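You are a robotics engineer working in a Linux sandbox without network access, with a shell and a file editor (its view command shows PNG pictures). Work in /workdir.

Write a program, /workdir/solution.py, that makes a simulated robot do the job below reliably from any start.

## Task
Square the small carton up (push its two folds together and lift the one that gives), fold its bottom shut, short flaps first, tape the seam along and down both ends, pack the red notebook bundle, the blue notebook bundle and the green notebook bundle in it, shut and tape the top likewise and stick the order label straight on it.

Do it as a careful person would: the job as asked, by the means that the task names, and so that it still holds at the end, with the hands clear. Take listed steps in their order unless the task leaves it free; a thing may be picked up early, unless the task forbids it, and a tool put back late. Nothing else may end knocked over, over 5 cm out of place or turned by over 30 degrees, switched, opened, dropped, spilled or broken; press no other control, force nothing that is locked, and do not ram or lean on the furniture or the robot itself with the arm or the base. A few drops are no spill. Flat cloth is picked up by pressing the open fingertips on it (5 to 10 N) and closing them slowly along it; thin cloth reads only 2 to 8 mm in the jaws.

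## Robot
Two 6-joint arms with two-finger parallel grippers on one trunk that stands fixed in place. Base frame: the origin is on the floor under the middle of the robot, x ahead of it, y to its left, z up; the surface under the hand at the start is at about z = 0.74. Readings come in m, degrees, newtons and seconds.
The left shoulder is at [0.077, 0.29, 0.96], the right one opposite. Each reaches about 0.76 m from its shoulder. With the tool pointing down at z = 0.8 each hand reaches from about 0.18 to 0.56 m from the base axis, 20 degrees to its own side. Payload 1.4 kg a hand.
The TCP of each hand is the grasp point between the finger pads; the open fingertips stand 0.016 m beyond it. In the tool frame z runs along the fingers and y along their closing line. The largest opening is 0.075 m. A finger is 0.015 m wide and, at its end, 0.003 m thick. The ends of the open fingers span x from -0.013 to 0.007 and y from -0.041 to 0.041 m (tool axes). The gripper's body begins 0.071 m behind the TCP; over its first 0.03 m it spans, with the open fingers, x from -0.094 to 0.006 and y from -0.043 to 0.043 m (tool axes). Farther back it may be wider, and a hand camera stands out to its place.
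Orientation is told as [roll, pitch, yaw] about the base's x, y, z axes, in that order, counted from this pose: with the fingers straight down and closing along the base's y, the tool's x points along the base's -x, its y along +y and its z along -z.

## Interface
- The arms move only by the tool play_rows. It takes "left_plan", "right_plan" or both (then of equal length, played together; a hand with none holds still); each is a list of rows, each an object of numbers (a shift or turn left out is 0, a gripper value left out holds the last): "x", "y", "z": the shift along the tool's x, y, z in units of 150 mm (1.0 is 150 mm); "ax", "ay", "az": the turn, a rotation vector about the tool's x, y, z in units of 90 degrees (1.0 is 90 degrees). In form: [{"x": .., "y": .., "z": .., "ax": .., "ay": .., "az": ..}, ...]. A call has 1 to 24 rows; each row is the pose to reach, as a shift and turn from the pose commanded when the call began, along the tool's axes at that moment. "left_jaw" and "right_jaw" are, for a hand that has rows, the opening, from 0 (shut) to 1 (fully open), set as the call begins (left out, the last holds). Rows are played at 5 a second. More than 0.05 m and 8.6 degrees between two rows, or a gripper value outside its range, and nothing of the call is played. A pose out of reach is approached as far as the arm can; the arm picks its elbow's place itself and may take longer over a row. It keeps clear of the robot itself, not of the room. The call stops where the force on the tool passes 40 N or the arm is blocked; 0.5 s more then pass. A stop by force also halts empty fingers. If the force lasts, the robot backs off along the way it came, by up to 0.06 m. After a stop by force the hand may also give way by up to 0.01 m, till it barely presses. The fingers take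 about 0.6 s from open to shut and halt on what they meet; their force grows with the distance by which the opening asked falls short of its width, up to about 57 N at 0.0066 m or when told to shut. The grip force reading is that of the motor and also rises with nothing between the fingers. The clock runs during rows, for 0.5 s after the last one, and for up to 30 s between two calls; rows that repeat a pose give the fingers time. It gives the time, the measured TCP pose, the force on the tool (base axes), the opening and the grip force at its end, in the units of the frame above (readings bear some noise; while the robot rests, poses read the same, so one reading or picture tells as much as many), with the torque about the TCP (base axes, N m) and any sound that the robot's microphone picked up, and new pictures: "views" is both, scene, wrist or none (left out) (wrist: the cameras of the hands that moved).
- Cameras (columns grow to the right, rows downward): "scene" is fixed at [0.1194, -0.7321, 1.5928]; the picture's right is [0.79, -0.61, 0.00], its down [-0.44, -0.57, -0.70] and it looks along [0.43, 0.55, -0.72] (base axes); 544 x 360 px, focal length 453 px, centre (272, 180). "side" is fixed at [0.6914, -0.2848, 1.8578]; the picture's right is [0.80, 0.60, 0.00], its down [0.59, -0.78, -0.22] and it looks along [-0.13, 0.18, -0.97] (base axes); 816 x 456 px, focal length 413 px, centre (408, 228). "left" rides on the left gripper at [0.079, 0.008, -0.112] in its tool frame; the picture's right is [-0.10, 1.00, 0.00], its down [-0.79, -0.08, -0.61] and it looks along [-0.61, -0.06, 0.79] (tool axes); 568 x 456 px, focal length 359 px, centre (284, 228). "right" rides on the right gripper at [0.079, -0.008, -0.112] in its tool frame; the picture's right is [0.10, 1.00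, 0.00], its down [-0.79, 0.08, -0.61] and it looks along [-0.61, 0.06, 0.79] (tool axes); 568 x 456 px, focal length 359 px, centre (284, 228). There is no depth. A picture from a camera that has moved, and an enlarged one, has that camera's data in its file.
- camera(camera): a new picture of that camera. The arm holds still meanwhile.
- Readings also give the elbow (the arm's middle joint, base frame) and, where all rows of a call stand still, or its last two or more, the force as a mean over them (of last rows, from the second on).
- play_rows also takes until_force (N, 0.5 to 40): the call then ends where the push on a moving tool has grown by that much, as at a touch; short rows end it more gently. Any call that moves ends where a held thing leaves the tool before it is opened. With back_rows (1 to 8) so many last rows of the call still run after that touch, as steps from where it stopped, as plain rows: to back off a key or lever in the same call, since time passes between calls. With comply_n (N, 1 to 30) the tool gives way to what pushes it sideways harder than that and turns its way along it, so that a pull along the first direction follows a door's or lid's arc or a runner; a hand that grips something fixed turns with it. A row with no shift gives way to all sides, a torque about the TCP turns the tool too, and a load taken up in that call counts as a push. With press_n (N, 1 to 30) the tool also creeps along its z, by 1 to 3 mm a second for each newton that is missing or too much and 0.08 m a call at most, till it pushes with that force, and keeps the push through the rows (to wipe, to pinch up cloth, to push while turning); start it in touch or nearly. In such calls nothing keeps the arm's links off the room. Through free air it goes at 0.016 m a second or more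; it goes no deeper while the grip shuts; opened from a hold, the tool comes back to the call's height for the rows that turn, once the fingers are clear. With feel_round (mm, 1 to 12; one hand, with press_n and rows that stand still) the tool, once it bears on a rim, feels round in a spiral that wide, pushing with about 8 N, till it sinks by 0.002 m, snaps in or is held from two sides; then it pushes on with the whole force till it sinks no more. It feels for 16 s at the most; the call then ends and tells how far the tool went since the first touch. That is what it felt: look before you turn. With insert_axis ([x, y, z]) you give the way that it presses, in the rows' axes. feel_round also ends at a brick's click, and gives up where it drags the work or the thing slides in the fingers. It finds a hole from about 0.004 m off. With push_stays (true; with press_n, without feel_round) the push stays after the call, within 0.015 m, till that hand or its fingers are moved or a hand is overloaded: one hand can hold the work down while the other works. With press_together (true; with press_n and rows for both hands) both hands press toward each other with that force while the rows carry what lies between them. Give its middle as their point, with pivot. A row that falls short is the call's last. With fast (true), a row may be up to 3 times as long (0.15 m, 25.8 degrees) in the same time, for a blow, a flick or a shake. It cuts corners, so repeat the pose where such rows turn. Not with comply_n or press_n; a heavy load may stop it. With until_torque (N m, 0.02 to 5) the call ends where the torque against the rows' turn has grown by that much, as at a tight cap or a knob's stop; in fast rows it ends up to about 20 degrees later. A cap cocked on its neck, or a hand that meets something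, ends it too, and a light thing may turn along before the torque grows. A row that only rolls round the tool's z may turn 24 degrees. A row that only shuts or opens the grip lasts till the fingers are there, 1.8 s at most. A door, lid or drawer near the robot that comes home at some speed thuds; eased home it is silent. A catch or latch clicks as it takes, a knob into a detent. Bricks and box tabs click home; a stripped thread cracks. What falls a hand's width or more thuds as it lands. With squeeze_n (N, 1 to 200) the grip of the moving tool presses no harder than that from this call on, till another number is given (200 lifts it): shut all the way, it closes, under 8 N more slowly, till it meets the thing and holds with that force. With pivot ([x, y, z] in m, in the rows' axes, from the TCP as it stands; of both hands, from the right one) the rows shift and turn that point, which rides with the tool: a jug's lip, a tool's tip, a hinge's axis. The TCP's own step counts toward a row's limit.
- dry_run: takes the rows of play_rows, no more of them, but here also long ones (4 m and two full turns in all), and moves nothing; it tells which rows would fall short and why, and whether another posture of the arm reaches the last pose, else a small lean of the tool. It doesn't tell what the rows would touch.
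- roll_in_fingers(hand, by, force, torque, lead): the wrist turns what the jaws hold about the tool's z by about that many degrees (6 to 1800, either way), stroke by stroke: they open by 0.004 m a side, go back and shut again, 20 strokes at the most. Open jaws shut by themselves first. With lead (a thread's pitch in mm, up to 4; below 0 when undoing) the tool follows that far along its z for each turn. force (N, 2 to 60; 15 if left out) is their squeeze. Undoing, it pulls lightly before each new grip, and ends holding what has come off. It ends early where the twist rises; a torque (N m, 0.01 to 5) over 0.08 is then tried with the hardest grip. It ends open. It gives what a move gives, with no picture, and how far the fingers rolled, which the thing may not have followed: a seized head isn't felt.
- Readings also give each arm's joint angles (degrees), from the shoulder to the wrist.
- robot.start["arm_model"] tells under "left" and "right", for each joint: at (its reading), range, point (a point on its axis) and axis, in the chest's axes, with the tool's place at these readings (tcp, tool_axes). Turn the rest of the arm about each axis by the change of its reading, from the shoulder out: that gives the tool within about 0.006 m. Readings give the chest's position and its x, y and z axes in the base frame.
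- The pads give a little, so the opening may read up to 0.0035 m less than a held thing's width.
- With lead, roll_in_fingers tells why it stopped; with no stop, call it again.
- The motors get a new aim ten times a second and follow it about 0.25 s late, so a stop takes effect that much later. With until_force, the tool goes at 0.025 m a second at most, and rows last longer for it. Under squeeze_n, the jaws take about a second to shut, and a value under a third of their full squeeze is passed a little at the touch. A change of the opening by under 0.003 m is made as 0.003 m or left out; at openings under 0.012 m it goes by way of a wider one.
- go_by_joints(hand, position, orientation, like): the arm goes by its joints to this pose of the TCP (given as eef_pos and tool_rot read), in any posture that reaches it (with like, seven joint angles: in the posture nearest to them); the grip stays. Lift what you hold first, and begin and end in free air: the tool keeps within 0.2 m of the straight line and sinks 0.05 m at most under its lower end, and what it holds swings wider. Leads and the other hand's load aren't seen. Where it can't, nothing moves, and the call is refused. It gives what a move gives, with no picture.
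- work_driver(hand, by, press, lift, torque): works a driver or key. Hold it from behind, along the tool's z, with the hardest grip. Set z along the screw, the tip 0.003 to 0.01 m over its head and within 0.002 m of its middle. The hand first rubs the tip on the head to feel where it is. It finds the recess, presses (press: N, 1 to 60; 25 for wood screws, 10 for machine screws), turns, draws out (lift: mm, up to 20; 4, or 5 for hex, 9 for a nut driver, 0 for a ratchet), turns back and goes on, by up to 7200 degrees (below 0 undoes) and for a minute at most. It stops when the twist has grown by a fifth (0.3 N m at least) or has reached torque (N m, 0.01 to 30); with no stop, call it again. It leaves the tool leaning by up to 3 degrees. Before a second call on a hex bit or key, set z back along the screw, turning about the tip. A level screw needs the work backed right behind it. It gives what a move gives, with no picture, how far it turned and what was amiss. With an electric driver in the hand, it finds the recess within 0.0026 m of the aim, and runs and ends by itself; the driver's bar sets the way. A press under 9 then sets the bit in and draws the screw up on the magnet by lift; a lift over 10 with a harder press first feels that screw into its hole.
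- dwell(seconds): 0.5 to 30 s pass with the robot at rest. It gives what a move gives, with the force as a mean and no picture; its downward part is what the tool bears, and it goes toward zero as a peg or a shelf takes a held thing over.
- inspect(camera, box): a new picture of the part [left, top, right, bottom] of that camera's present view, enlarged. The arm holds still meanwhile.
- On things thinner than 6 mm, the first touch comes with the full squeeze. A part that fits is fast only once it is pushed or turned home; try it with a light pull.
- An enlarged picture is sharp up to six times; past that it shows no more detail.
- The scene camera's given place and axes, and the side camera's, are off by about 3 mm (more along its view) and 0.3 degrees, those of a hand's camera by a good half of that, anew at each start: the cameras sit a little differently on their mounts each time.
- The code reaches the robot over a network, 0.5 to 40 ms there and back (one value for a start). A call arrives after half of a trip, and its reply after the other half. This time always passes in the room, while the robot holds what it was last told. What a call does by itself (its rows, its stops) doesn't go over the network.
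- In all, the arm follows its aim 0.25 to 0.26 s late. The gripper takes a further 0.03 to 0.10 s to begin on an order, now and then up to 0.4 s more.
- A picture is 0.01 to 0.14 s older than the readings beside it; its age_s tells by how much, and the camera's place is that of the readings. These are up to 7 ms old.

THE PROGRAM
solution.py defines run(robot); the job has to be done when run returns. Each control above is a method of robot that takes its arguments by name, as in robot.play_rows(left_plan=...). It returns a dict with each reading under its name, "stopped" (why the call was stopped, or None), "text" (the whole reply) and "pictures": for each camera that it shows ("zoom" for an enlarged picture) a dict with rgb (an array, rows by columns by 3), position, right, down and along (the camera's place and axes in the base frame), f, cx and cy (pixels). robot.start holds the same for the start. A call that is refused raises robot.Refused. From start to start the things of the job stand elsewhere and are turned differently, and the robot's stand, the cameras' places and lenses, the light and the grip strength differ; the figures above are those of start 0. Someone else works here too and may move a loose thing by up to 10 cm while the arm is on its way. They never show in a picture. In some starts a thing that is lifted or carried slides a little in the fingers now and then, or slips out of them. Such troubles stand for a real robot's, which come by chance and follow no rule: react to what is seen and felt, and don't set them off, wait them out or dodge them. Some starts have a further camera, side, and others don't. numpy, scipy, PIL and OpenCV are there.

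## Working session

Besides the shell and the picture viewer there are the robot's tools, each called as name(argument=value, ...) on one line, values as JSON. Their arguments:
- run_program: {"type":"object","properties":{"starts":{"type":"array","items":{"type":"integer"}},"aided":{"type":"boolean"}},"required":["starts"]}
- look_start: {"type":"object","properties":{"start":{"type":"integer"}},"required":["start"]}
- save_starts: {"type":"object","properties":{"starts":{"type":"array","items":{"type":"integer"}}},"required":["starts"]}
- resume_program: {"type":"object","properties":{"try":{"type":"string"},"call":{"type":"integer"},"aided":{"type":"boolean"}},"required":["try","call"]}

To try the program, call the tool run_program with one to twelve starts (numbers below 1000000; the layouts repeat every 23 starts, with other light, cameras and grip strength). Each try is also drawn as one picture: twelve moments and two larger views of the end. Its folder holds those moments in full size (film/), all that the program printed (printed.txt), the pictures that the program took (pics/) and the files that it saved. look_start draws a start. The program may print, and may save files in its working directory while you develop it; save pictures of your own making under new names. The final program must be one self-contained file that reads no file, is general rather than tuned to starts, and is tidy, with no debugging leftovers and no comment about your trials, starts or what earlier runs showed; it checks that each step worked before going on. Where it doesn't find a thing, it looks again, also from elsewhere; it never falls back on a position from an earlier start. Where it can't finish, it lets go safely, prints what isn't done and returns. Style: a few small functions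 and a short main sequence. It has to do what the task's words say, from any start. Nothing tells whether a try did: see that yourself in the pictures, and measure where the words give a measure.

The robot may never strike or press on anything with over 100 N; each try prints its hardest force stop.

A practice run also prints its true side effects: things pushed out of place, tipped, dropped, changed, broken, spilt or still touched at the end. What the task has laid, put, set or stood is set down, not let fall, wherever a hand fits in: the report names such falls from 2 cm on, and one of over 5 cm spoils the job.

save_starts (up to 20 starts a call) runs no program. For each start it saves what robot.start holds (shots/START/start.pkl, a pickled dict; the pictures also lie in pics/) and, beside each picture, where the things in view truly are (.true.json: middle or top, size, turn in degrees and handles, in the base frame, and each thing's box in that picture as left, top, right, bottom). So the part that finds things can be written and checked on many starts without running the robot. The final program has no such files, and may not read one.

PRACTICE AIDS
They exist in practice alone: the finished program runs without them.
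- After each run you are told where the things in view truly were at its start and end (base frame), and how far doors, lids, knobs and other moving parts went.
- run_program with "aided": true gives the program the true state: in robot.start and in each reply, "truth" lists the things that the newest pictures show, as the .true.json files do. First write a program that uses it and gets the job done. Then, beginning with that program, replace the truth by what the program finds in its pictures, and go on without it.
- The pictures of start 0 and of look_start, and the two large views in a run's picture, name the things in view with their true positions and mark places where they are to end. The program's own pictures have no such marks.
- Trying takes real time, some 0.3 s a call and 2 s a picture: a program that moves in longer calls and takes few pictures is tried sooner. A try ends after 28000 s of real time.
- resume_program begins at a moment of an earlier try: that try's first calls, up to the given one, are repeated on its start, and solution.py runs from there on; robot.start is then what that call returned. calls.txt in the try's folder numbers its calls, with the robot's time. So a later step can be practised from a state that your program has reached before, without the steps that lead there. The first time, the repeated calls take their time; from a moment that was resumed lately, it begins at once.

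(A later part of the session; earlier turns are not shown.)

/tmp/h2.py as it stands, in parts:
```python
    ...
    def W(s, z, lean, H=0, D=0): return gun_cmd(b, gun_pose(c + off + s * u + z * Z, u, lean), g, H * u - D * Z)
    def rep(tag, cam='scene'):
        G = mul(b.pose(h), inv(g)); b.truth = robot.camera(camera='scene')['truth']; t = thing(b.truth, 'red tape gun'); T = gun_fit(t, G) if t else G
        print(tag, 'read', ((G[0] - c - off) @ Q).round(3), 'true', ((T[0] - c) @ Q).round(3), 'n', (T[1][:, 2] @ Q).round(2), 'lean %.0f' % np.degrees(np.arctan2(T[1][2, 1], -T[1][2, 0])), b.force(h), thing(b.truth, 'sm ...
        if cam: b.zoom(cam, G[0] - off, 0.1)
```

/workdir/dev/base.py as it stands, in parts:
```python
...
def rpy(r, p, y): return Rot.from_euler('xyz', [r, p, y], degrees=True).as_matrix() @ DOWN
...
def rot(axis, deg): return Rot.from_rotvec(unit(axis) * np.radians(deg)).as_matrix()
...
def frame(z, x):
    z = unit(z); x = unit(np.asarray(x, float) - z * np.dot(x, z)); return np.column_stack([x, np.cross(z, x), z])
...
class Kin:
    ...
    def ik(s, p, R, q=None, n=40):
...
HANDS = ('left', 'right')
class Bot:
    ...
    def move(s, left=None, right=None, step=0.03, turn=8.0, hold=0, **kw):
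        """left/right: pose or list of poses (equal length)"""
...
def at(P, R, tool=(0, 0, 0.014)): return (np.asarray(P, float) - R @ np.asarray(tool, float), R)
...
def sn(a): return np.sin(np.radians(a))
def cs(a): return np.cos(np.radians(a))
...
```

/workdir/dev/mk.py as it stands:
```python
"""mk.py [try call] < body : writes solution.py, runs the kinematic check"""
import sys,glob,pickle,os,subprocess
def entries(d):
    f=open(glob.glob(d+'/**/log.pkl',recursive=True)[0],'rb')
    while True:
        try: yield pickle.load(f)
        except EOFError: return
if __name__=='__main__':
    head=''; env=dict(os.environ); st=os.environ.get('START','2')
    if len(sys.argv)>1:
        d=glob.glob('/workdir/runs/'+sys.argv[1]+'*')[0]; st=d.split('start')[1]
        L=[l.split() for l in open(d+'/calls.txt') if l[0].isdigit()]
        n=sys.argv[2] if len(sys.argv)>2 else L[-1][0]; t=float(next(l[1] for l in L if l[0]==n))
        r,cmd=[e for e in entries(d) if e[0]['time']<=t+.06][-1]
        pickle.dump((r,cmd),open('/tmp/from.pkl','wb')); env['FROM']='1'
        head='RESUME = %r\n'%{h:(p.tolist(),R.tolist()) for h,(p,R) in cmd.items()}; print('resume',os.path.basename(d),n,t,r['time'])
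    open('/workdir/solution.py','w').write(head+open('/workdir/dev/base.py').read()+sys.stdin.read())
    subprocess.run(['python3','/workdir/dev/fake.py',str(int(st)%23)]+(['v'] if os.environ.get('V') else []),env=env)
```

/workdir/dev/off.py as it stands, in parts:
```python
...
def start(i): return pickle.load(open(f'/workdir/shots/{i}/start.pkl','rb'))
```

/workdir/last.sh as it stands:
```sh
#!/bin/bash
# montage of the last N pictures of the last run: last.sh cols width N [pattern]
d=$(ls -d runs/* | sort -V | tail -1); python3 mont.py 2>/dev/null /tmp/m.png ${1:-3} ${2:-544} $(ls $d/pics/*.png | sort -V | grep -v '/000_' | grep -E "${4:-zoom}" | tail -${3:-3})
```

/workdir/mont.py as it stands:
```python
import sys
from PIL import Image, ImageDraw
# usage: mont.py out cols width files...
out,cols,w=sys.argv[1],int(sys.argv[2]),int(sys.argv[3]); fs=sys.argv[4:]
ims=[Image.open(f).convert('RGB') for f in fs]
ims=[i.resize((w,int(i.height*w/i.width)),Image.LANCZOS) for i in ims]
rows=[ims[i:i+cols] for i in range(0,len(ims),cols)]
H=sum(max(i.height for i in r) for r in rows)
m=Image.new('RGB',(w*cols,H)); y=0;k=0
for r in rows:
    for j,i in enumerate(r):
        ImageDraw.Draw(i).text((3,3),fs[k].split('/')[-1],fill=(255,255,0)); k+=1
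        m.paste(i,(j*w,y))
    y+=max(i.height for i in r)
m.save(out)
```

resume_program(try="042_start2", call=141, aided=true)

```text
start 2: the program ran to its end; ended at 241 s after 14 calls; force stops 0; side effects: tape gun is still touched; picture: runs/043_start2/film.png
truly, at the start (base frame, m): small carton middle [0.435, -0.145, 0.742], turned -90.0 degrees; notebook bundle middle [0.307, 0.012, 0.786], turned 97.0 degrees; small carton inside top [0.385, -0.145, 0.823], turned -90.0 degrees; notebook bundle middle [0.405, 0.132, 0.786], turned -90.0 degrees; notebook bundle middle [0.492, 0.283, 0.786], turned 27.0 degrees; order label middle [0.59, 0.1, 0.815], turned -90.0 degrees; small carton left bottom flap middle [0.343, -0.115, 0.748], turned to 0.0 degrees (shut 90.0, open 0.0); small carton front bottom flap middle [0.339, -0.145, 0.742], turned to 0.0 degrees (shut 90.0, open 0.0); small carton left wall middle [0.435, -0.115, 0.748], turned to 2.0 degrees (shut 90.0, open 0.0); small carton back bottom flap middle [0.339, -0.305, 0.751], turned to 0.0 degrees (shut 90.0, open 0.0); small carton left top flap middle [0.527, -0.115, 0.748], turned to 0.0 degrees (shut 90.0, open 0.0); small carton right bottom flap middle [0.343, -0.335, 0.745], turned to -0.0 degrees (shut 90.0, open 0.0); small carton back wall middle [0.435, -0.305, 0.751], turned to 178.0 degrees (shut 90.0, open 0.0); small carton front top flap middle [0.531, -0.145, 0.742], turned to 0.0 degrees (shut 90.0, open 0.0); label feeder middle [0.616, 0.1, 0.777], turned -90.0 degrees; small carton right wall middle [0.435, -0.335, 0.745], turned to 2.0 degrees (shut 90.0, open 0.0)
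truly, at the end (base frame, m): small carton middle [0.305, -0.089, 0.876], turned -86.0 degrees; notebook bundle middle [0.333, 0.257, 0.786], turned 92.0 degrees; small carton inside top [0.386, -0.083, 0.926], turned -86.0 degrees; notebook bundle middle [0.405, 0.132, 0.786], turned -90.0 degrees; notebook bundle middle [0.492, 0.283, 0.786], turned 27.0 degrees; order label middle [0.59, 0.1, 0.815], turned -90.0 degrees; small carton left wall middle [0.378, 0.028, 0.876], turned to 89.7 degrees (shut 90.0, open 0.0); small carton left bottom flap middle [0.381, -0.012, 0.928], turned to 90.0 degrees (shut 90.0, open 0.0); red tape gun middle [0.387, -0.107, 1.075], turned 99.0 degrees; small carton front bottom flap middle [0.345, -0.086, 0.932], turned to 90.3 degrees (shut 90.0, open 0.0); small carton back bottom flap middle [0.427, -0.081, 0.932], turned to 90.3 degrees (shut 90.0, open 0.0); small carton back wall middle [0.468, -0.078, 0.876], turned to 90.3 degrees (shut 90.0, open 0.0); small carton front top flap middle [0.306, -0.089, 0.78], turned to 1.1 degrees (shut 90.0, open 0.0); small carton right bottom flap middle [0.392, -0.154, 0.928], turned to 90.0 degrees (shut 90.0, open 0.0); small carton right wall middle [0.395, -0.195, 0.876], turned to 89.7 degrees (shut 90.0, open 0.0); small carton right top flap middle [0.394, -0.195, 0.784], turned to 0.0 degrees (shut 90.0, open 0.0)
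truly, parts that move: small carton left bottom flap turns from 90 (shut) to 0 (open) degrees: 0 at the start, 0 to 90 on the way, 90 at the end; small carton front bottom flap turns from 90 (shut) to 0 (open) degrees: 0 at the start, 0 to 90.3 on the way, 90.3 at the end; small carton left wall turns from 90 (shut) to 0 (open) degrees: 2 at the start, 2 to 89.7 on the way, 89.7 at the end; small carton back bottom flap turns from 90 (shut) to 0 (open) degrees: 0 at the start, 0 to 90.3 on the way, 90.3 at the end; small carton left top flap turns from 90 (shut) to 0 (open) degrees: 0 at the start, 0 to 0 on the way, 0 at the end; small carton right bottom flap turns from 90 (shut) to 0 (open) degrees: -0 at the start, -0 to 90 on the way, 90 at the end; small carton back wall turns from 90 (shut) to 0 (open) degrees: 178 at the start, 90.3 to 178 on the way, 90.3 at the end; small carton front top flap turns from 90 (shut) to 0 (open) degrees: 0 at the start, 0 to 2.6 on the way, 1.1 at the end
  NOTE heard rip
top read [-0.006 -0.099  0.01 ] true [ 0.005 -0.093  0.014] n [-1.    0.05  0.  ] lean 10 [1.6 2.5 8.3] [0.305, -0.089, 0.876] []
  NOTE heard rip, rip
roll read [-0.011  0.017  0.012] true [0.002 0.02  0.016] n [-1.   -0.03  0.  ] lean -2 [ 1.3 -1.6  2.8] [0.305, -0.089, 0.876] []
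  NOTE heard rip
roll2 read [-0.017  0.057  0.012] true [-0.002  0.061  0.017] n [-1.   -0.03  0.01] lean -10 [-1.3 -4.3  3. ] [0.305, -0.089, 0.876] []
left off kbf=90 kw=90 fbf=90 ftf=1 lbf=90 lw=89 rbf=90 rw=89 ([0.305, -0.089, 0.876], -86.0, 90) FL [ 6. -1. -0.] FR [-1. -4.  1.]
off read [-0.017  0.057  0.012] true [-0.002  0.061  0.017] n [-1.   -0.03  0.01] lean -10 [-1.  -3.7  0.9] [0.305, -0.089, 0.876] []
 kbf=90 kw=90 fbf=90 ftf=1 lbf=90 lw=89 rbf=90 rtf=0 rw=89 ([0.305, -0.089, 0.876], -86.0, 90) FL [-1.  2.  2.] FR [-2. -4.  0.]
```

```bash
cd /workdir && ./last.sh 4 450 4
```

```text
(no output)
```

View /tmp/m.png

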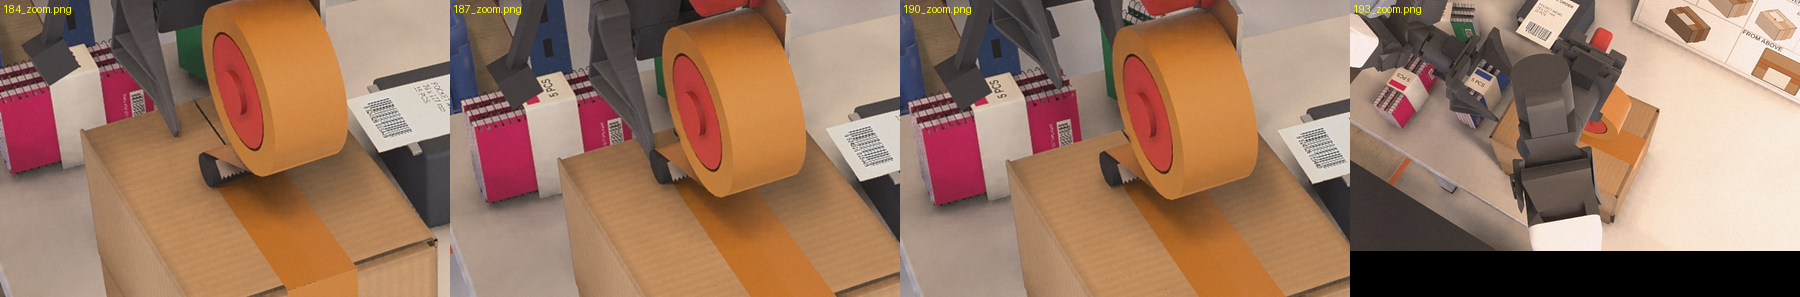

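```bash
cd /workdir && cat > /tmp/e.py <<'E'
    c = c + .028 * u
    R = frame(-Z * cs(75) - u * sn(75), u)
    b.move(left=[at(c + .2 * u + .03 * Z, R), (np.array([.5, .33, 1.0]), rpy(0, -30, 0))])
    b.move(right=[W(s, .015, l, 0, 5) for s, l in ((.06, 5), (.07, 20), (.085, 35), (.1, 50))], step=.01, turn=5); rep('end', 0)
    b.move(right=[W(.112, .014, 55, 0, 4), W(.122, .008, 60, -1, 2), W(.126, -.005, 60, -1.5, 1)], step=.005, turn=4); rep('edge', 'side')
    b.move(right=[W(.126, z, 60, -1.5, 1) for z in (-.02, -.04, -.06)], step=.01, turn=4); rep('wall', 'side')
    for l in (50, 40, 30, 20):
        b.move(right=W(.126 + max(0, .032 * sn(72 - l) - .0125), -.07, l, -1, 1), step=.01, turn=4); rep('cut%d' % l, 0)
    b.move(right=W(.19, -.03, 10), step=.01, turn=4); rep('away', 'side')
    b.move(right=[W(.17, .06, 10), W(0, .08, 10)], step=.02, turn=4); rep('away')
    b.move(left=(np.array([.4, .16, .93]), rpy(0, 0, -90) @ rot(Y, 0)), views='wrist')
E
cat /tmp/h2.py /tmp/e.py | python3 dev/mk.py 043
```

```text
fake ok
resume 043_start2 155 240.9 240.8
```

resume_program(try="043_start2", call=155, aided=true)

```text
start 2: the program ran to its end; ended at 269 s after 27 calls; force stops 0; side effects: tape gun is still touched; picture: runs/044_start2/film.png
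truly, at the start (base frame, m): small carton middle [0.435, -0.145, 0.742], turned -90.0 degrees; notebook bundle middle [0.307, 0.012, 0.786], turned 97.0 degrees; small carton inside top [0.385, -0.145, 0.823], turned -90.0 degrees; notebook bundle middle [0.405, 0.132, 0.786], turned -90.0 degrees; notebook bundle middle [0.492, 0.283, 0.786], turned 27.0 degrees; order label middle [0.59, 0.1, 0.815], turned -90.0 degrees; small carton left bottom flap middle [0.343, -0.115, 0.748], turned to 0.0 degrees (shut 90.0, open 0.0); small carton front bottom flap middle [0.339, -0.145, 0.742], turned to 0.0 degrees (shut 90.0, open 0.0); small carton left wall middle [0.435, -0.115, 0.748], turned to 2.0 degrees (shut 90.0, open 0.0); small carton back bottom flap middle [0.339, -0.305, 0.751], turned to 0.0 degrees (shut 90.0, open 0.0); small carton left top flap middle [0.527, -0.115, 0.748], turned to 0.0 degrees (shut 90.0, open 0.0); small carton right bottom flap middle [0.343, -0.335, 0.745], turned to -0.0 degrees (shut 90.0, open 0.0); small carton back wall middle [0.435, -0.305, 0.751], turned to 178.0 degrees (shut 90.0, open 0.0); small carton front top flap middle [0.531, -0.145, 0.742], turned to 0.0 degrees (shut 90.0, open 0.0); label feeder middle [0.616, 0.1, 0.777], turned -90.0 degrees; small carton right wall middle [0.435, -0.335, 0.745], turned to 2.0 degrees (shut 90.0, open 0.0)
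truly, at the end (base frame, m): small carton middle [0.306, -0.089, 0.876], turned -86.0 degrees; notebook bundle middle [0.333, 0.257, 0.786], turned 92.0 degrees; small carton inside top [0.388, -0.083, 0.926], turned -86.0 degrees; notebook bundle middle [0.405, 0.132, 0.786], turned -90.0 degrees; notebook bundle middle [0.492, 0.283, 0.786], turned 27.0 degrees; order label middle [0.59, 0.1, 0.815], turned -90.0 degrees; red tape gun middle [0.388, -0.11, 1.163], turned -94.0 degrees; small carton left wall middle [0.38, 0.028, 0.876], turned to 89.7 degrees (shut 90.0, open 0.0); small carton left bottom flap middle [0.383, -0.012, 0.928], turned to 90.0 degrees (shut 90.0, open 0.0); small carton left top flap middle [0.38, 0.028, 0.784], turned to 0.4 degrees (shut 90.0, open 0.0); small carton back bottom flap middle [0.429, -0.08, 0.932], turned to 90.3 degrees (shut 90.0, open 0.0); small carton front bottom flap middle [0.347, -0.086, 0.932], turned to 90.3 degrees (shut 90.0, open 0.0); small carton back wall middle [0.47, -0.077, 0.876], turned to 90.3 degrees (shut 90.0, open 0.0); label feeder middle [0.616, 0.1, 0.777], turned -90.0 degrees; small carton back top flap middle [0.469, -0.077, 0.78], turned to 1.5 degrees (shut 90.0, open 0.0); small carton right bottom flap middle [0.393, -0.154, 0.928], turned to 90.0 degrees (shut 90.0, open 0.0)
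truly, parts that move: small carton left bottom flap turns from 90 (shut) to 0 (open) degrees: 0 at the start, 0 to 90 on the way, 90 at the end; small carton front bottom flap turns from 90 (shut) to 0 (open) degrees: 0 at the start, 0 to 90.3 on the way, 90.3 at the end; small carton left wall turns from 90 (shut) to 0 (open) degrees: 2 at the start, 2 to 89.7 on the way, 89.7 at the end; small carton back bottom flap turns from 90 (shut) to 0 (open) degrees: 0 at the start, 0 to 90.3 on the way, 90.3 at the end; small carton left top flap turns from 90 (shut) to 0 (open) degrees: 0 at the start, 0 to 0.4 on the way, 0.4 at the end; small carton right bottom flap turns from 90 (shut) to 0 (open) degrees: -0 at the start, -0 to 90 on the way, 90 at the end; small carton back wall turns from 90 (shut) to 0 (open) degrees: 178 at the start, 90.3 to 178 on the way, 90.3 at the end; small carton front top flap turns from 90 (shut) to 0 (open) degrees: 0 at the start, -0.2 to 1.5 on the way, -0.2 at the end
  NOTE heard rip, rip
end read [0.002 0.087 0.01 ] true [0.009 0.091 0.009] n [-1.    0.01 -0.07] lean 47 [-0.8 -8.   0. ] [0.305, -0.089, 0.876] []
  NOTE heard rip
edge read [0.002 0.07  0.012] true [0.006 0.074 0.007] n [-1.    0.   -0.09] lean 63 [ 1.   5.  -0.6] [0.305, -0.089, 0.876] []
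  NOTE heard rip
wall read [-0.007  0.049  0.008] true [-0.003  0.051  0.006] n [-0.99  0.04 -0.1 ] lean 71 [-0.4  1.7  4.4] [0.305, -0.089, 0.876] []
cut50 read [-0.009  0.045  0.004] true [-0.005  0.048  0.006] n [-0.99  0.04 -0.1 ] lean 68 [2.1 6.5 5.6] [0.305, -0.089, 0.876] []
cut40 read [-0.006  0.044  0.005] true [0.002 0.047 0.007] n [-0.99  0.07 -0.11] lean 58 [1.9 9.3 6.6] [0.305, -0.089, 0.876] []
  NOTE heard rip
cut30 read [-0.002  0.042  0.006] true [0.004 0.044 0.01 ] n [-0.99  0.1  -0.12] lean 46 [-0.9  8.4 11.2] [0.306, -0.089, 0.876] []
cut20 read [0.007 0.039 0.007] true [0.006 0.04  0.012] n [-0.99  0.12 -0.1 ] lean 36 [-1.2  4.6 15.3] [0.306, -0.089, 0.876] []
  NOTE heard rip, snap
away read [ 0.003  0.187 -0.033] true [ 0.006  0.196 -0.033] n [-1.    0.02  0.  ] lean 10 [-2.1 -5.6 -8.5] [0.306, -0.089, 0.876] []
away read [-0.001  0.002  0.081] true [0.    0.011 0.085] n [-1.    0.    0.02] lean 9 [ 1.5  3.  -3.2] [0.306, -0.089, 0.876] []
```

```bash
cd /workdir && ./last.sh 3 500 5 'zoom|left'
```

```text
(no output)
```

View /tmp/m.png

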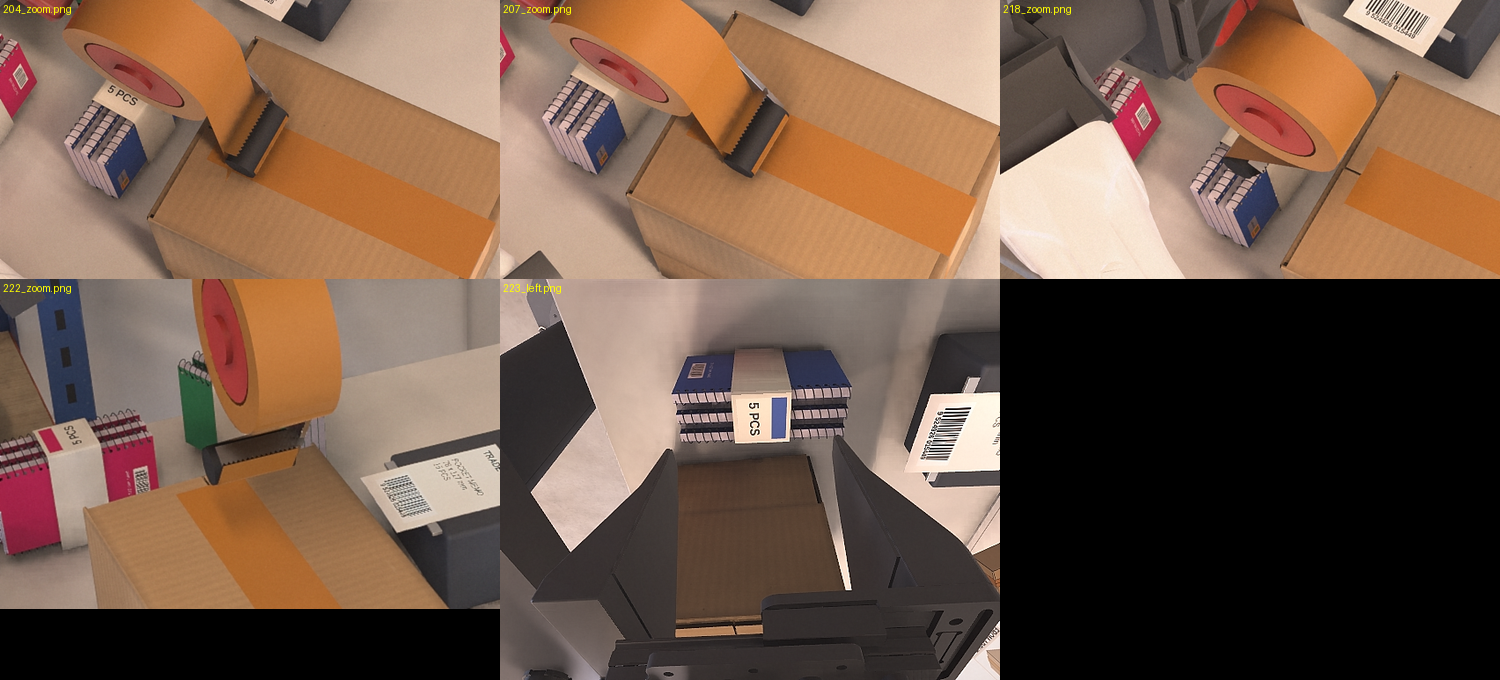

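```bash
cd /workdir
cat > /tmp/e.py <<'E'
    c = c + .028 * u
    R = frame(-Z * cs(75) - u * sn(75), u)
    b.move(left=[at(c + .2 * u + .03 * Z, R), (np.array([.5, .33, 1.0]), rpy(0, -30, 0))])
    b.move(right=[W(s, .015, l, 0, D) for s, l, D in ((.06, 0, 5), (.08, 5, 5), (.1, 10, 3), (.12, 10, 0), (.18, 10, 0))], step=.01, turn=5); rep('end', 'side')
    for s, z, l in ((.18, 0, 10), (.178, -.015, 5), (.175, -.025, 0), (.17, -.035, -5), (.17, -.04, -15), (.17, -.04, -25)):
        b.move(right=W(s, z, l), step=.01, turn=4); hd = b.last.get('heard', ''); rep('cut%d' % l, 0)
        if 'snap' in hd: break
    rep('cut', 'side')
    b.move(right=W(.2, .0, 0), step=.01, turn=4); rep('away', 'side')
    b.move(right=[W(.17, .08, 10), W(0, .08, 10)], step=.02, turn=4)
    b.move(left=(np.array([.39, .14, .93]), rpy(0, 0, -90) @ rot(Y, -30)), views='wrist')
E
cat /tmp/h2.py /tmp/e.py | python3 dev/mk.py 043; python3 - <<'E'
import sys; sys.path.insert(0,'dev')
from off import *
from mk import entries
S=start(2); K={h:Kin(S,h) for h in HANDS}
for run,h in (('027_start2','left'),('040_start2','right'),):
    prev=None
    for r,cmd in list(entries('runs/'+run))[:24]:
        q=np.array(r[h+'_joint angles'])[J]; qc=K[h].ik(*cmd[h],q)[0]; qm=K[h].ik(np.array(r[h+'_eef_pos']),rpy(*r[h+'_tool_rot']),q)[0]
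        if prev is not None and np.abs(qc-prev).max()>.01: print(h[0],'dcmd',(qc-prev).round(1),'err',(qm-qc).round(2),'q-qm',np.abs(q-qm).max().round(2))
        prev=qc
E
```

```text
fake ok
resume 043_start2 155 240.9 240.8
l dcmd [ -0.    2.9  11.7 -14.6   0.   -0. ] err [-0.18 -0.78 -0.33  0.17 -0.12 -0.18] q-qm 0.1
l dcmd [ 0.1  0.7  0.2 -0.1  0.1  0.1] err [-0.26 -0.59 -0.34  0.24 -0.17 -0.26] q-qm 0.08
l dcmd [-0.   4.3  5.1 -9.4 -0.  -0. ] err [-0.14 -0.9  -0.38  0.37 -0.21 -0.14] q-qm 0.05
l dcmd [-0.   0.1  0.3 -0.3  0.1  0. ] err [-0.21 -1.02  0.06  0.15 -0.27 -0.21] q-qm 0.08
l dcmd [ 0.1  0.1 -0.3  0.1  0.1  0.1] err [-0.25 -0.85  0.39  0.06 -0.3  -0.15] q-qm 0.06
l dcmd [ -0.2  -8.1 -21.5  28.8  -0.2  -0.2] err [-0.25  1.73  1.11 -0.81  0.35 -0.16] q-qm 0.07
l dcmd [-36.9 -11.9  46.  -34.1   0.  -43.9] err [ 0.31  0.04 -0.58  0.11  0.56  0.41] q-qm 0.09
l dcmd [-0.   2.5  1.9 -4.4 -0.  -0. ] err [ 0.37 -0.17 -0.27  0.14  0.65  0.47] q-qm 0.09
l dcmd [  0.  -11.2 -22.2  33.4   0.   -0. ] err [ 0.23  0.64  0.83 -0.49  0.47  0.24] q-qm 0.09
l dcmd [ 21.2  37.  -25.  -28.6 -27.8  25.4] err [-0.21 -0.46 -0.18  1.14  0.66 -0.46] q-qm 0.05
l dcmd [  0.    8.6   6.1 -14.7   0.    0. ] err [-0.05 -0.58 -1.24  1.22  0.7  -0.29] q-qm 0.15
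l dcmd [ 0.   3.8  0.3 -4.1  0.   0. ] err [-0.09 -0.93 -0.94  1.45  0.59 -0.31] q-qm 0.09
r dcmd [ -8.   -1.4  17.1 -13.1  -0.2 141.3] err [ 0.34  0.31 -0.54  0.43  0.15 -0.52] q-qm 0.08
r dcmd [-1.7 -0.3  3.6 -2.7 -0.  29.4] err [ 0.29  0.42 -0.29  0.29  0.21 -0.44] q-qm 0.07
r dcmd [  0.    6.8  11.8 -18.6   0.    0. ] err [ 0.05 -1.01 -0.18  0.32  0.18 -0.51] q-qm 0.06
r dcmd [-0.   0.9  0.1 -0.2 -0.2  0.4] err [ 0.07 -0.99  0.04  0.28  0.25 -0.48] q-qm 0.06
r dcmd [ 0.   5.8  1.8 -7.7  0.   0. ] err [-0.08 -1.3   0.36  0.01  0.24 -0.53] q-qm 0.12
r dcmd [ 0.1  0.3 -0.1  0.1 -0.1  0.1] err [-0.03 -1.27  0.43 -0.26  0.32 -0.4 ] q-qm 0.09
r dcmd [ -0.1 -15.5 -25.1  37.7  -4.   -0.4] err [ 0.34  1.97  1.56 -0.7   4.96  0.27] q-qm 0.09
r dcmd [ 57.4 -71.6  72.2 -74.8  12.8 -93.9] err [0.13 1.3  0.77 5.19 0.42 0.86] q-qm 0.06
```

resume_program(try="043_start2", call=155, aided=true)

```text
start 2: the program ran to its end; ended at 266 s after 24 calls; force stops 0; side effects: tape gun is still touched; picture: runs/045_start2/film.png
truly, at the start (base frame, m): small carton middle [0.435, -0.145, 0.742], turned -90.0 degrees; notebook bundle middle [0.307, 0.012, 0.786], turned 97.0 degrees; small carton inside top [0.385, -0.145, 0.823], turned -90.0 degrees; notebook bundle middle [0.405, 0.132, 0.786], turned -90.0 degrees; notebook bundle middle [0.492, 0.283, 0.786], turned 27.0 degrees; order label middle [0.59, 0.1, 0.815], turned -90.0 degrees; small carton left bottom flap middle [0.343, -0.115, 0.748], turned to 0.0 degrees (shut 90.0, open 0.0); small carton front bottom flap middle [0.339, -0.145, 0.742], turned to 0.0 degrees (shut 90.0, open 0.0); small carton left wall middle [0.435, -0.115, 0.748], turned to 2.0 degrees (shut 90.0,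 open 0.0); small carton back bottom flap middle [0.339, -0.305, 0.751], turned to 0.0 degrees (shut 90.0, open 0.0); small carton left top flap middle [0.527, -0.115, 0.748], turned to 0.0 degrees (shut 90.0, open 0.0); small carton right bottom flap middle [0.343, -0.335, 0.745], turned to -0.0 degrees (shut 90.0, open 0.0); small carton back wall middle [0.435, -0.305, 0.751], turned to 178.0 degrees (shut 90.0, open 0.0); small carton front top flap middle [0.531, -0.145, 0.742], turned to 0.0 degrees (shut 90.0, open 0.0); label feeder middle [0.616, 0.1, 0.777], turned -90.0 degrees; small carton right wall middle [0.435, -0.335, 0.745], turned to 2.0 degrees (shut 90.0, open 0.0)
truly, at the end (base frame, m): small carton middle [0.305, -0.089, 0.876], turned -86.0 degrees; notebook bundle middle [0.333, 0.257, 0.786], turned 92.0 degrees; small carton inside top [0.387, -0.083, 0.926], turned -86.0 degrees; notebook bundle middle [0.405, 0.132, 0.786], turned -90.0 degrees; notebook bundle middle [0.492, 0.283, 0.786], turned 27.0 degrees; order label middle [0.59, 0.1, 0.815], turned -90.0 degrees; red tape gun middle [0.389, -0.11, 1.161], turned -83.0 degrees; small carton left wall middle [0.379, 0.028, 0.876], turned to 89.7 degrees (shut 90.0, open 0.0); small carton left bottom flap middle [0.381, -0.012, 0.928], turned to 90.0 degrees (shut 90.0, open 0.0); small carton left top flap middle [0.379, 0.028, 0.784], turned to 0.4 degrees (shut 90.0, open 0.0); small carton back bottom flap middle [0.428, -0.081, 0.932], turned to 90.3 degrees (shut 90.0, open 0.0); small carton front bottom flap middle [0.346, -0.086, 0.932], turned to 90.3 degrees (shut 90.0, open 0.0); small carton back wall middle [0.468, -0.078, 0.876], turned to 90.3 degrees (shut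 90.0, open 0.0); label feeder middle [0.616, 0.1, 0.777], turned -90.0 degrees; small carton back top flap middle [0.468, -0.078, 0.78], turned to 0.5 degrees (shut 90.0, open 0.0); small carton front top flap middle [0.306, -0.089, 0.78], turned to 0.8 degrees (shut 90.0, open 0.0)
truly, parts that move: small carton left bottom flap turns from 90 (shut) to 0 (open) degrees: 0 at the start, 0 to 90 on the way, 90 at the end; small carton front bottom flap turns from 90 (shut) to 0 (open) degrees: 0 at the start, 0 to 90.3 on the way, 90.3 at the end; small carton left wall turns from 90 (shut) to 0 (open) degrees: 2 at the start, 2 to 89.7 on the way, 89.7 at the end; small carton back bottom flap turns from 90 (shut) to 0 (open) degrees: 0 at the start, 0 to 90.3 on the way, 90.3 at the end; small carton left top flap turns from 90 (shut) to 0 (open) degrees: 0 at the start, 0 to 0.4 on the way, 0.4 at the end; small carton right bottom flap turns from 90 (shut) to 0 (open) degrees: -0 at the start, -0 to 90 on the way, 90 at the end; small carton back wall turns from 90 (shut) to 0 (open) degrees: 178 at the start, 90.3 to 178 on the way, 90.3 at the end; small carton front top flap turns from 90 (shut) to 0 (open) degrees: 0 at the start, 0 to 1.1 on the way, 0.8 at the end
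  NOTE heard rip, rip, snap
end read [0.001 0.18  0.019] true [0.014 0.188 0.019] n [-1.    0.06 -0.04] lean 8 [ -1.9 -11.  -11.3] [0.305, -0.089, 0.876] []
cut10 read [ 0.     0.179 -0.001] true [ 0.01   0.186 -0.002] n [-1.    0.01 -0.02] lean 10 [ 0.9  1.2 -2.6] [0.305, -0.089, 0.876] []
cut5 read [ 0.     0.177 -0.016] true [ 0.008  0.186 -0.016] n [-1.    0.   -0.02] lean 5 [2.1 6.9 0.4] [0.305, -0.089, 0.876] []
cut0 read [-0.001  0.175 -0.027] true [ 0.009  0.184 -0.026] n [-1.    0.03 -0.02] lean -0 [3.7 9.1 0.4] [0.305, -0.089, 0.876] []
cut-5 read [-0.     0.172 -0.034] true [ 0.008  0.179 -0.033] n [-1.    0.01 -0.02] lean -5 [ 2.6  8.3 -0.5] [0.305, -0.089, 0.876] []
cut-15 read [ 0.008  0.185 -0.018] true [ 0.017  0.192 -0.016] n [-1.    0.   -0.05] lean -18 [2.8 7.3 2. ] [0.305, -0.089, 0.876] []
cut-25 read [ 0.015  0.189 -0.   ] true [0.026 0.196 0.005] n [-1.    0.04 -0.07] lean -30 [1.6 5.6 2. ] [0.305, -0.089, 0.876] []
cut read [ 0.015  0.189 -0.   ] true [0.026 0.196 0.005] n [-1.    0.04 -0.07] lean -30 [1.6 5.6 2. ] [0.305, -0.089, 0.876] []
away read [0.001 0.202 0.004] true [0.013 0.21  0.005] n [-1.    0.03 -0.03] lean -2 [ -2.3 -10.1 -11.3] [0.305, -0.089, 0.876] []
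```

```bash
cd /workdir && ./last.sh 4 450 4 'zoom|left'
```

```text
(no output)
```

View /tmp/m.png

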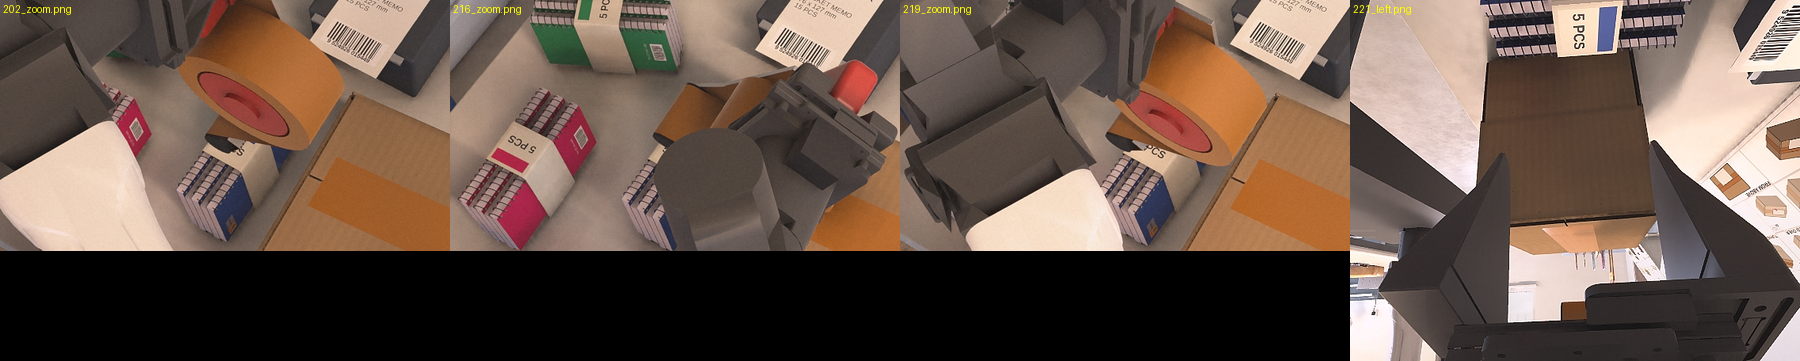

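```bash
cd /workdir && cat > /tmp/e.py <<'E'
    c = c + .028 * u; off = np.array([.014, 0, 0])
    R = frame(-Z * cs(75) - u * sn(75), u)
    b.move(left=[at(c + .2 * u + .03 * Z, R), (np.array([.5, .36, 1.0]), rpy(0, -30, 0))])
    b.move(right=[W(s, .015, l, 0, D) for s, l, D in ((.06, 0, 5), (.075, 15, 5), (.08, 20, 5))], step=.01, turn=5); rep('end', 0)
    for s, z, l in ((.09, .025, 30), (.11, .025, 45), (.135, .02, 62), (.14, -.01, 62), (.135, -.035, 62), (.135, -.055, 62), (.118, -.055, 62), (.108, -.055, 62), (.125, -.06, 50), (.13, -.06, 38), (.135, -.06, 25)):
        b.move(right=W(s, z, l), step=.01, turn=4); hd = b.last.get('heard', ''); rep((s, z, l), 'side' if (s, z) in ((.135, .02), (.135, -.055), (.108, -.055)) else 0)
        if 'snap' in hd: break
    b.move(right=W(.2, -.03, 20), step=.01, turn=4); rep('away', 0)
    b.move(right=[W(.17, .08, 10), W(0, .08, 10)], step=.02, turn=4)
    b.move(left=(np.array([.39, .14, .90]), rpy(0, 0, -90) @ rot(Y, -30)), views='wrist')
E
cat /tmp/h2.py /tmp/e.py | python3 dev/mk.py 043
```

```text
FAKE FAIL unreachable right [0.3831 0.0991 0.969 ] [-73. -35.  63.] q=[ 69.  81.   4.  86. 172.  14.] e=0.007 a=14 [(235, "b.move(right=W(s, z, l), step=.01, turn=4); hd = b.last.get('heard', '"), (114, "if e > 0.006 or a > 30: raise RuntimeError('unreachable %s %s %s q=%s ")]
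resume 043_start2 155 240.9 240.8
```

```bash
cd /workdir && sed -i 's/^    R = frame(-Z \* cs(75) - u \* sn(75), u)$/    R = frame(-Z * cs(75) - u * sn(75), u)\n    def W(s, z, lean, H=0, D=0): return gun_cmd(b, gun_pose(c + off + s * u + z * Z, rot(Z, np.clip((lean - 25) * .3, 0, 10)) @ u, lean), g, H * u - D * Z)/; s/, 62)/, 58)/g' /tmp/e.py; cat /tmp/h2.py /tmp/e.py | python3 dev/mk.py 043
```

```text
fake ok
resume 043_start2 155 240.9 240.8
```

resume_program(try="043_start2", call=155, aided=true)

```text
start 2: the program ran to its end; ended at 270 s after 33 calls; force stops 0; side effects: tape gun is still touched; picture: runs/046_start2/film.png
truly, at the start (base frame, m): small carton middle [0.435, -0.145, 0.742], turned -90.0 degrees; notebook bundle middle [0.307, 0.012, 0.786], turned 97.0 degrees; small carton inside top [0.385, -0.145, 0.823], turned -90.0 degrees; notebook bundle middle [0.405, 0.132, 0.786], turned -90.0 degrees; notebook bundle middle [0.492, 0.283, 0.786], turned 27.0 degrees; order label middle [0.59, 0.1, 0.815], turned -90.0 degrees; small carton left bottom flap middle [0.343, -0.115, 0.748], turned to 0.0 degrees (shut 90.0, open 0.0); small carton front bottom flap middle [0.339, -0.145, 0.742], turned to 0.0 degrees (shut 90.0, open 0.0); small carton left wall middle [0.435, -0.115, 0.748], turned to 2.0 degrees (shut 90.0, open 0.0); small carton back bottom flap middle [0.339, -0.305, 0.751], turned to 0.0 degrees (shut 90.0, open 0.0); small carton left top flap middle [0.527, -0.115, 0.748], turned to 0.0 degrees (shut 90.0, open 0.0); small carton right bottom flap middle [0.343, -0.335, 0.745], turned to -0.0 degrees (shut 90.0, open 0.0); small carton back wall middle [0.435, -0.305, 0.751], turned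 to 178.0 degrees (shut 90.0, open 0.0); small carton front top flap middle [0.531, -0.145, 0.742], turned to 0.0 degrees (shut 90.0, open 0.0); label feeder middle [0.616, 0.1, 0.777], turned -90.0 degrees; small carton right wall middle [0.435, -0.335, 0.745], turned to 2.0 degrees (shut 90.0, open 0.0)
truly, at the end (base frame, m): small carton middle [0.305, -0.089, 0.876], turned -86.0 degrees; notebook bundle middle [0.333, 0.257, 0.786], turned 92.0 degrees; small carton inside top [0.386, -0.083, 0.926], turned -86.0 degrees; notebook bundle middle [0.405, 0.132, 0.786], turned -90.0 degrees; notebook bundle middle [0.492, 0.283, 0.786], turned 27.0 degrees; order label middle [0.59, 0.1, 0.815], turned -90.0 degrees; red tape gun middle [0.382, -0.208, 1.183], turned 117.0 degrees; small carton left wall middle [0.378, 0.028, 0.876], turned to 89.7 degrees (shut 90.0, open 0.0); small carton left bottom flap middle [0.381, -0.012, 0.928], turned to 90.0 degrees (shut 90.0, open 0.0); small carton left top flap middle [0.378, 0.028, 0.784], turned to 0.4 degrees (shut 90.0, open 0.0); small carton back bottom flap middle [0.427, -0.081, 0.932], turned to 90.3 degrees (shut 90.0, open 0.0); small carton back wall middle [0.468, -0.078, 0.876], turned to 90.3 degrees (shut 90.0, open 0.0); small carton front bottom flap middle [0.345, -0.086, 0.932], turned to 90.3 degrees (shut 90.0, open 0.0); label feeder middle [0.616, 0.1, 0.777], turned -90.0 degrees; small carton back top flap middle [0.468, -0.078, 0.78], turned to 0.2 degrees (shut 90.0, open 0.0); small carton front top flap middle [0.306, -0.089, 0.78], turned to 1.0 degrees (shut 90.0, open 0.0)
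truly, parts that move: small carton left bottom flap turns from 90 (shut) to 0 (open) degrees: 0 at the start, 0 to 90 on the way, 90 at the end; small carton front bottom flap turns from 90 (shut) to 0 (open) degrees: 0 at the start, 0 to 90.3 on the way, 90.3 at the end; small carton left wall turns from 90 (shut) to 0 (open) degrees: 2 at the start, 2 to 89.7 on the way, 89.7 at the end; small carton back bottom flap turns from 90 (shut) to 0 (open) degrees: 0 at the start, 0 to 90.3 on the way, 90.3 at the end; small carton left top flap turns from 90 (shut) to 0 (open) degrees: 0 at the start, 0 to 0.4 on the way, 0.4 at the end; small carton right bottom flap turns from 90 (shut) to 0 (open) degrees: -0 at the start, -0 to 90 on the way, 90 at the end; small carton back wall turns from 90 (shut) to 0 (open) degrees: 178 at the start, 90.3 to 178 on the way, 90.3 at the end; small carton front top flap turns from 90 (shut) to 0 (open) degrees: 0 at the start, 0 to 1.1 on the way, 1 at the end
grees)
  NOTE the right forearm leant on something, up to 8 N 
(0.11, 0.025, 45) read [0.003 0.103 0.032] true [0.003 0.109 0.03 ] n [-1.   -0.05 -0.05] lean 42 [-1.3 -9.3 -6.7] [0.305, -0.089, 0.876] []
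  NOTE right hand out of reach, approached as far as the arm can row 1 (row 1: the arm would meet the other arm; short by 0.009 m and 2.0 degrees)
  NOTE the right forearm leant on something, up to 6 N 
(0.135, 0.02, 58) read [0.003 0.103 0.032] true [0.003 0.109 0.03 ] n [-1.   -0.05 -0.05] lean 42 [-0.7 -7.1 -5.3] [0.305, -0.089, 0.876] []
  NOTE right hand out of reach, approached as far as the arm can row 1 (row 1: the arm would meet the other arm; short by 0.01 m and 0.0 degrees)
  NOTE the right forearm leant on something, up to 6 N 
(0.14, -0.01, 58) read [0.003 0.103 0.032] true [0.003 0.109 0.03 ] n [-1.   -0.05 -0.05] lean 42 [-1.4 -7.9 -6.5] [0.305, -0.089, 0.876] []
  NOTE right hand out of reach, approached as far as the arm can row 1 (row 1: the arm would meet the other arm; short by 0.008 m and 0.0 degrees)
  NOTE the right forearm leant on something, up to 6 N 
(0.135, -0.035, 58) read [0.003 0.103 0.032] true [0.003 0.109 0.03 ] n [-1.   -0.05 -0.05] lean 42 [-1.7 -7.3 -6.2] [0.305, -0.089, 0.876] []
  NOTE right hand out of reach, approached as far as the arm can row 1 (row 1: the arm would meet the other arm; short by 0.01 m and 0.0 degrees)
  NOTE the right forearm leant on something, up to 6 N 
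(0.135, -0.055, 58) read [0.003 0.103 0.032] true [0.003 0.109 0.03 ] n [-1.   -0.05 -0.05] lean 42 [-1.2 -7.2 -5.8] [0.305, -0.089, 0.876] []
  NOTE the right forearm leant on something, up to 7 N 
(0.118, -0.055, 58) read [0.002 0.093 0.014] true [0.001 0.098 0.012] n [-1.   -0.07 -0.04] lean 44 [ 0.9 -0.2 -4.6] [0.305, -0.089, 0.876] []
(0.108, -0.055, 58) read [-0.001  0.086  0.014] true [-0.001  0.09   0.012] n [-1.   -0.05 -0.05] lean 43 [ 2.5 13.   1. ] [0.305, -0.089, 0.876] []
(0.125, -0.06, 50) read [0.    0.099 0.021] true [-0.     0.107  0.02 ] n [-1.   -0.03 -0.05] lean 35 [ -1.5 -11.7 -11.9] [0.305, -0.089, 0.876] []
(0.13, -0.06, 38) read [0.003 0.102 0.017] true [0.003 0.113 0.016] n [-1.    0.02 -0.02] lean 24 [-0.4  1.7 -4.2] [0.305, -0.089, 0.876] []
(0.135, -0.06, 25) read [0.003 0.105 0.017] true [0.006 0.115 0.017] n [-0.99  0.11 -0.  ] lean 11 [3.3 8.9 2. ] [0.305, -0.089, 0.876] []
  NOTE heard snap
away read [0.011 0.155 0.068] true [0.014 0.166 0.069] n [-1.   0.1 -0. ] lean 5 [-1.8 -7.5 -8.9] [0.305, -0.089, 0.876] []
```

```bash
cd /workdir && ./last.sh 4 450 4 'zoom|left'
```

```text
(no output)
```

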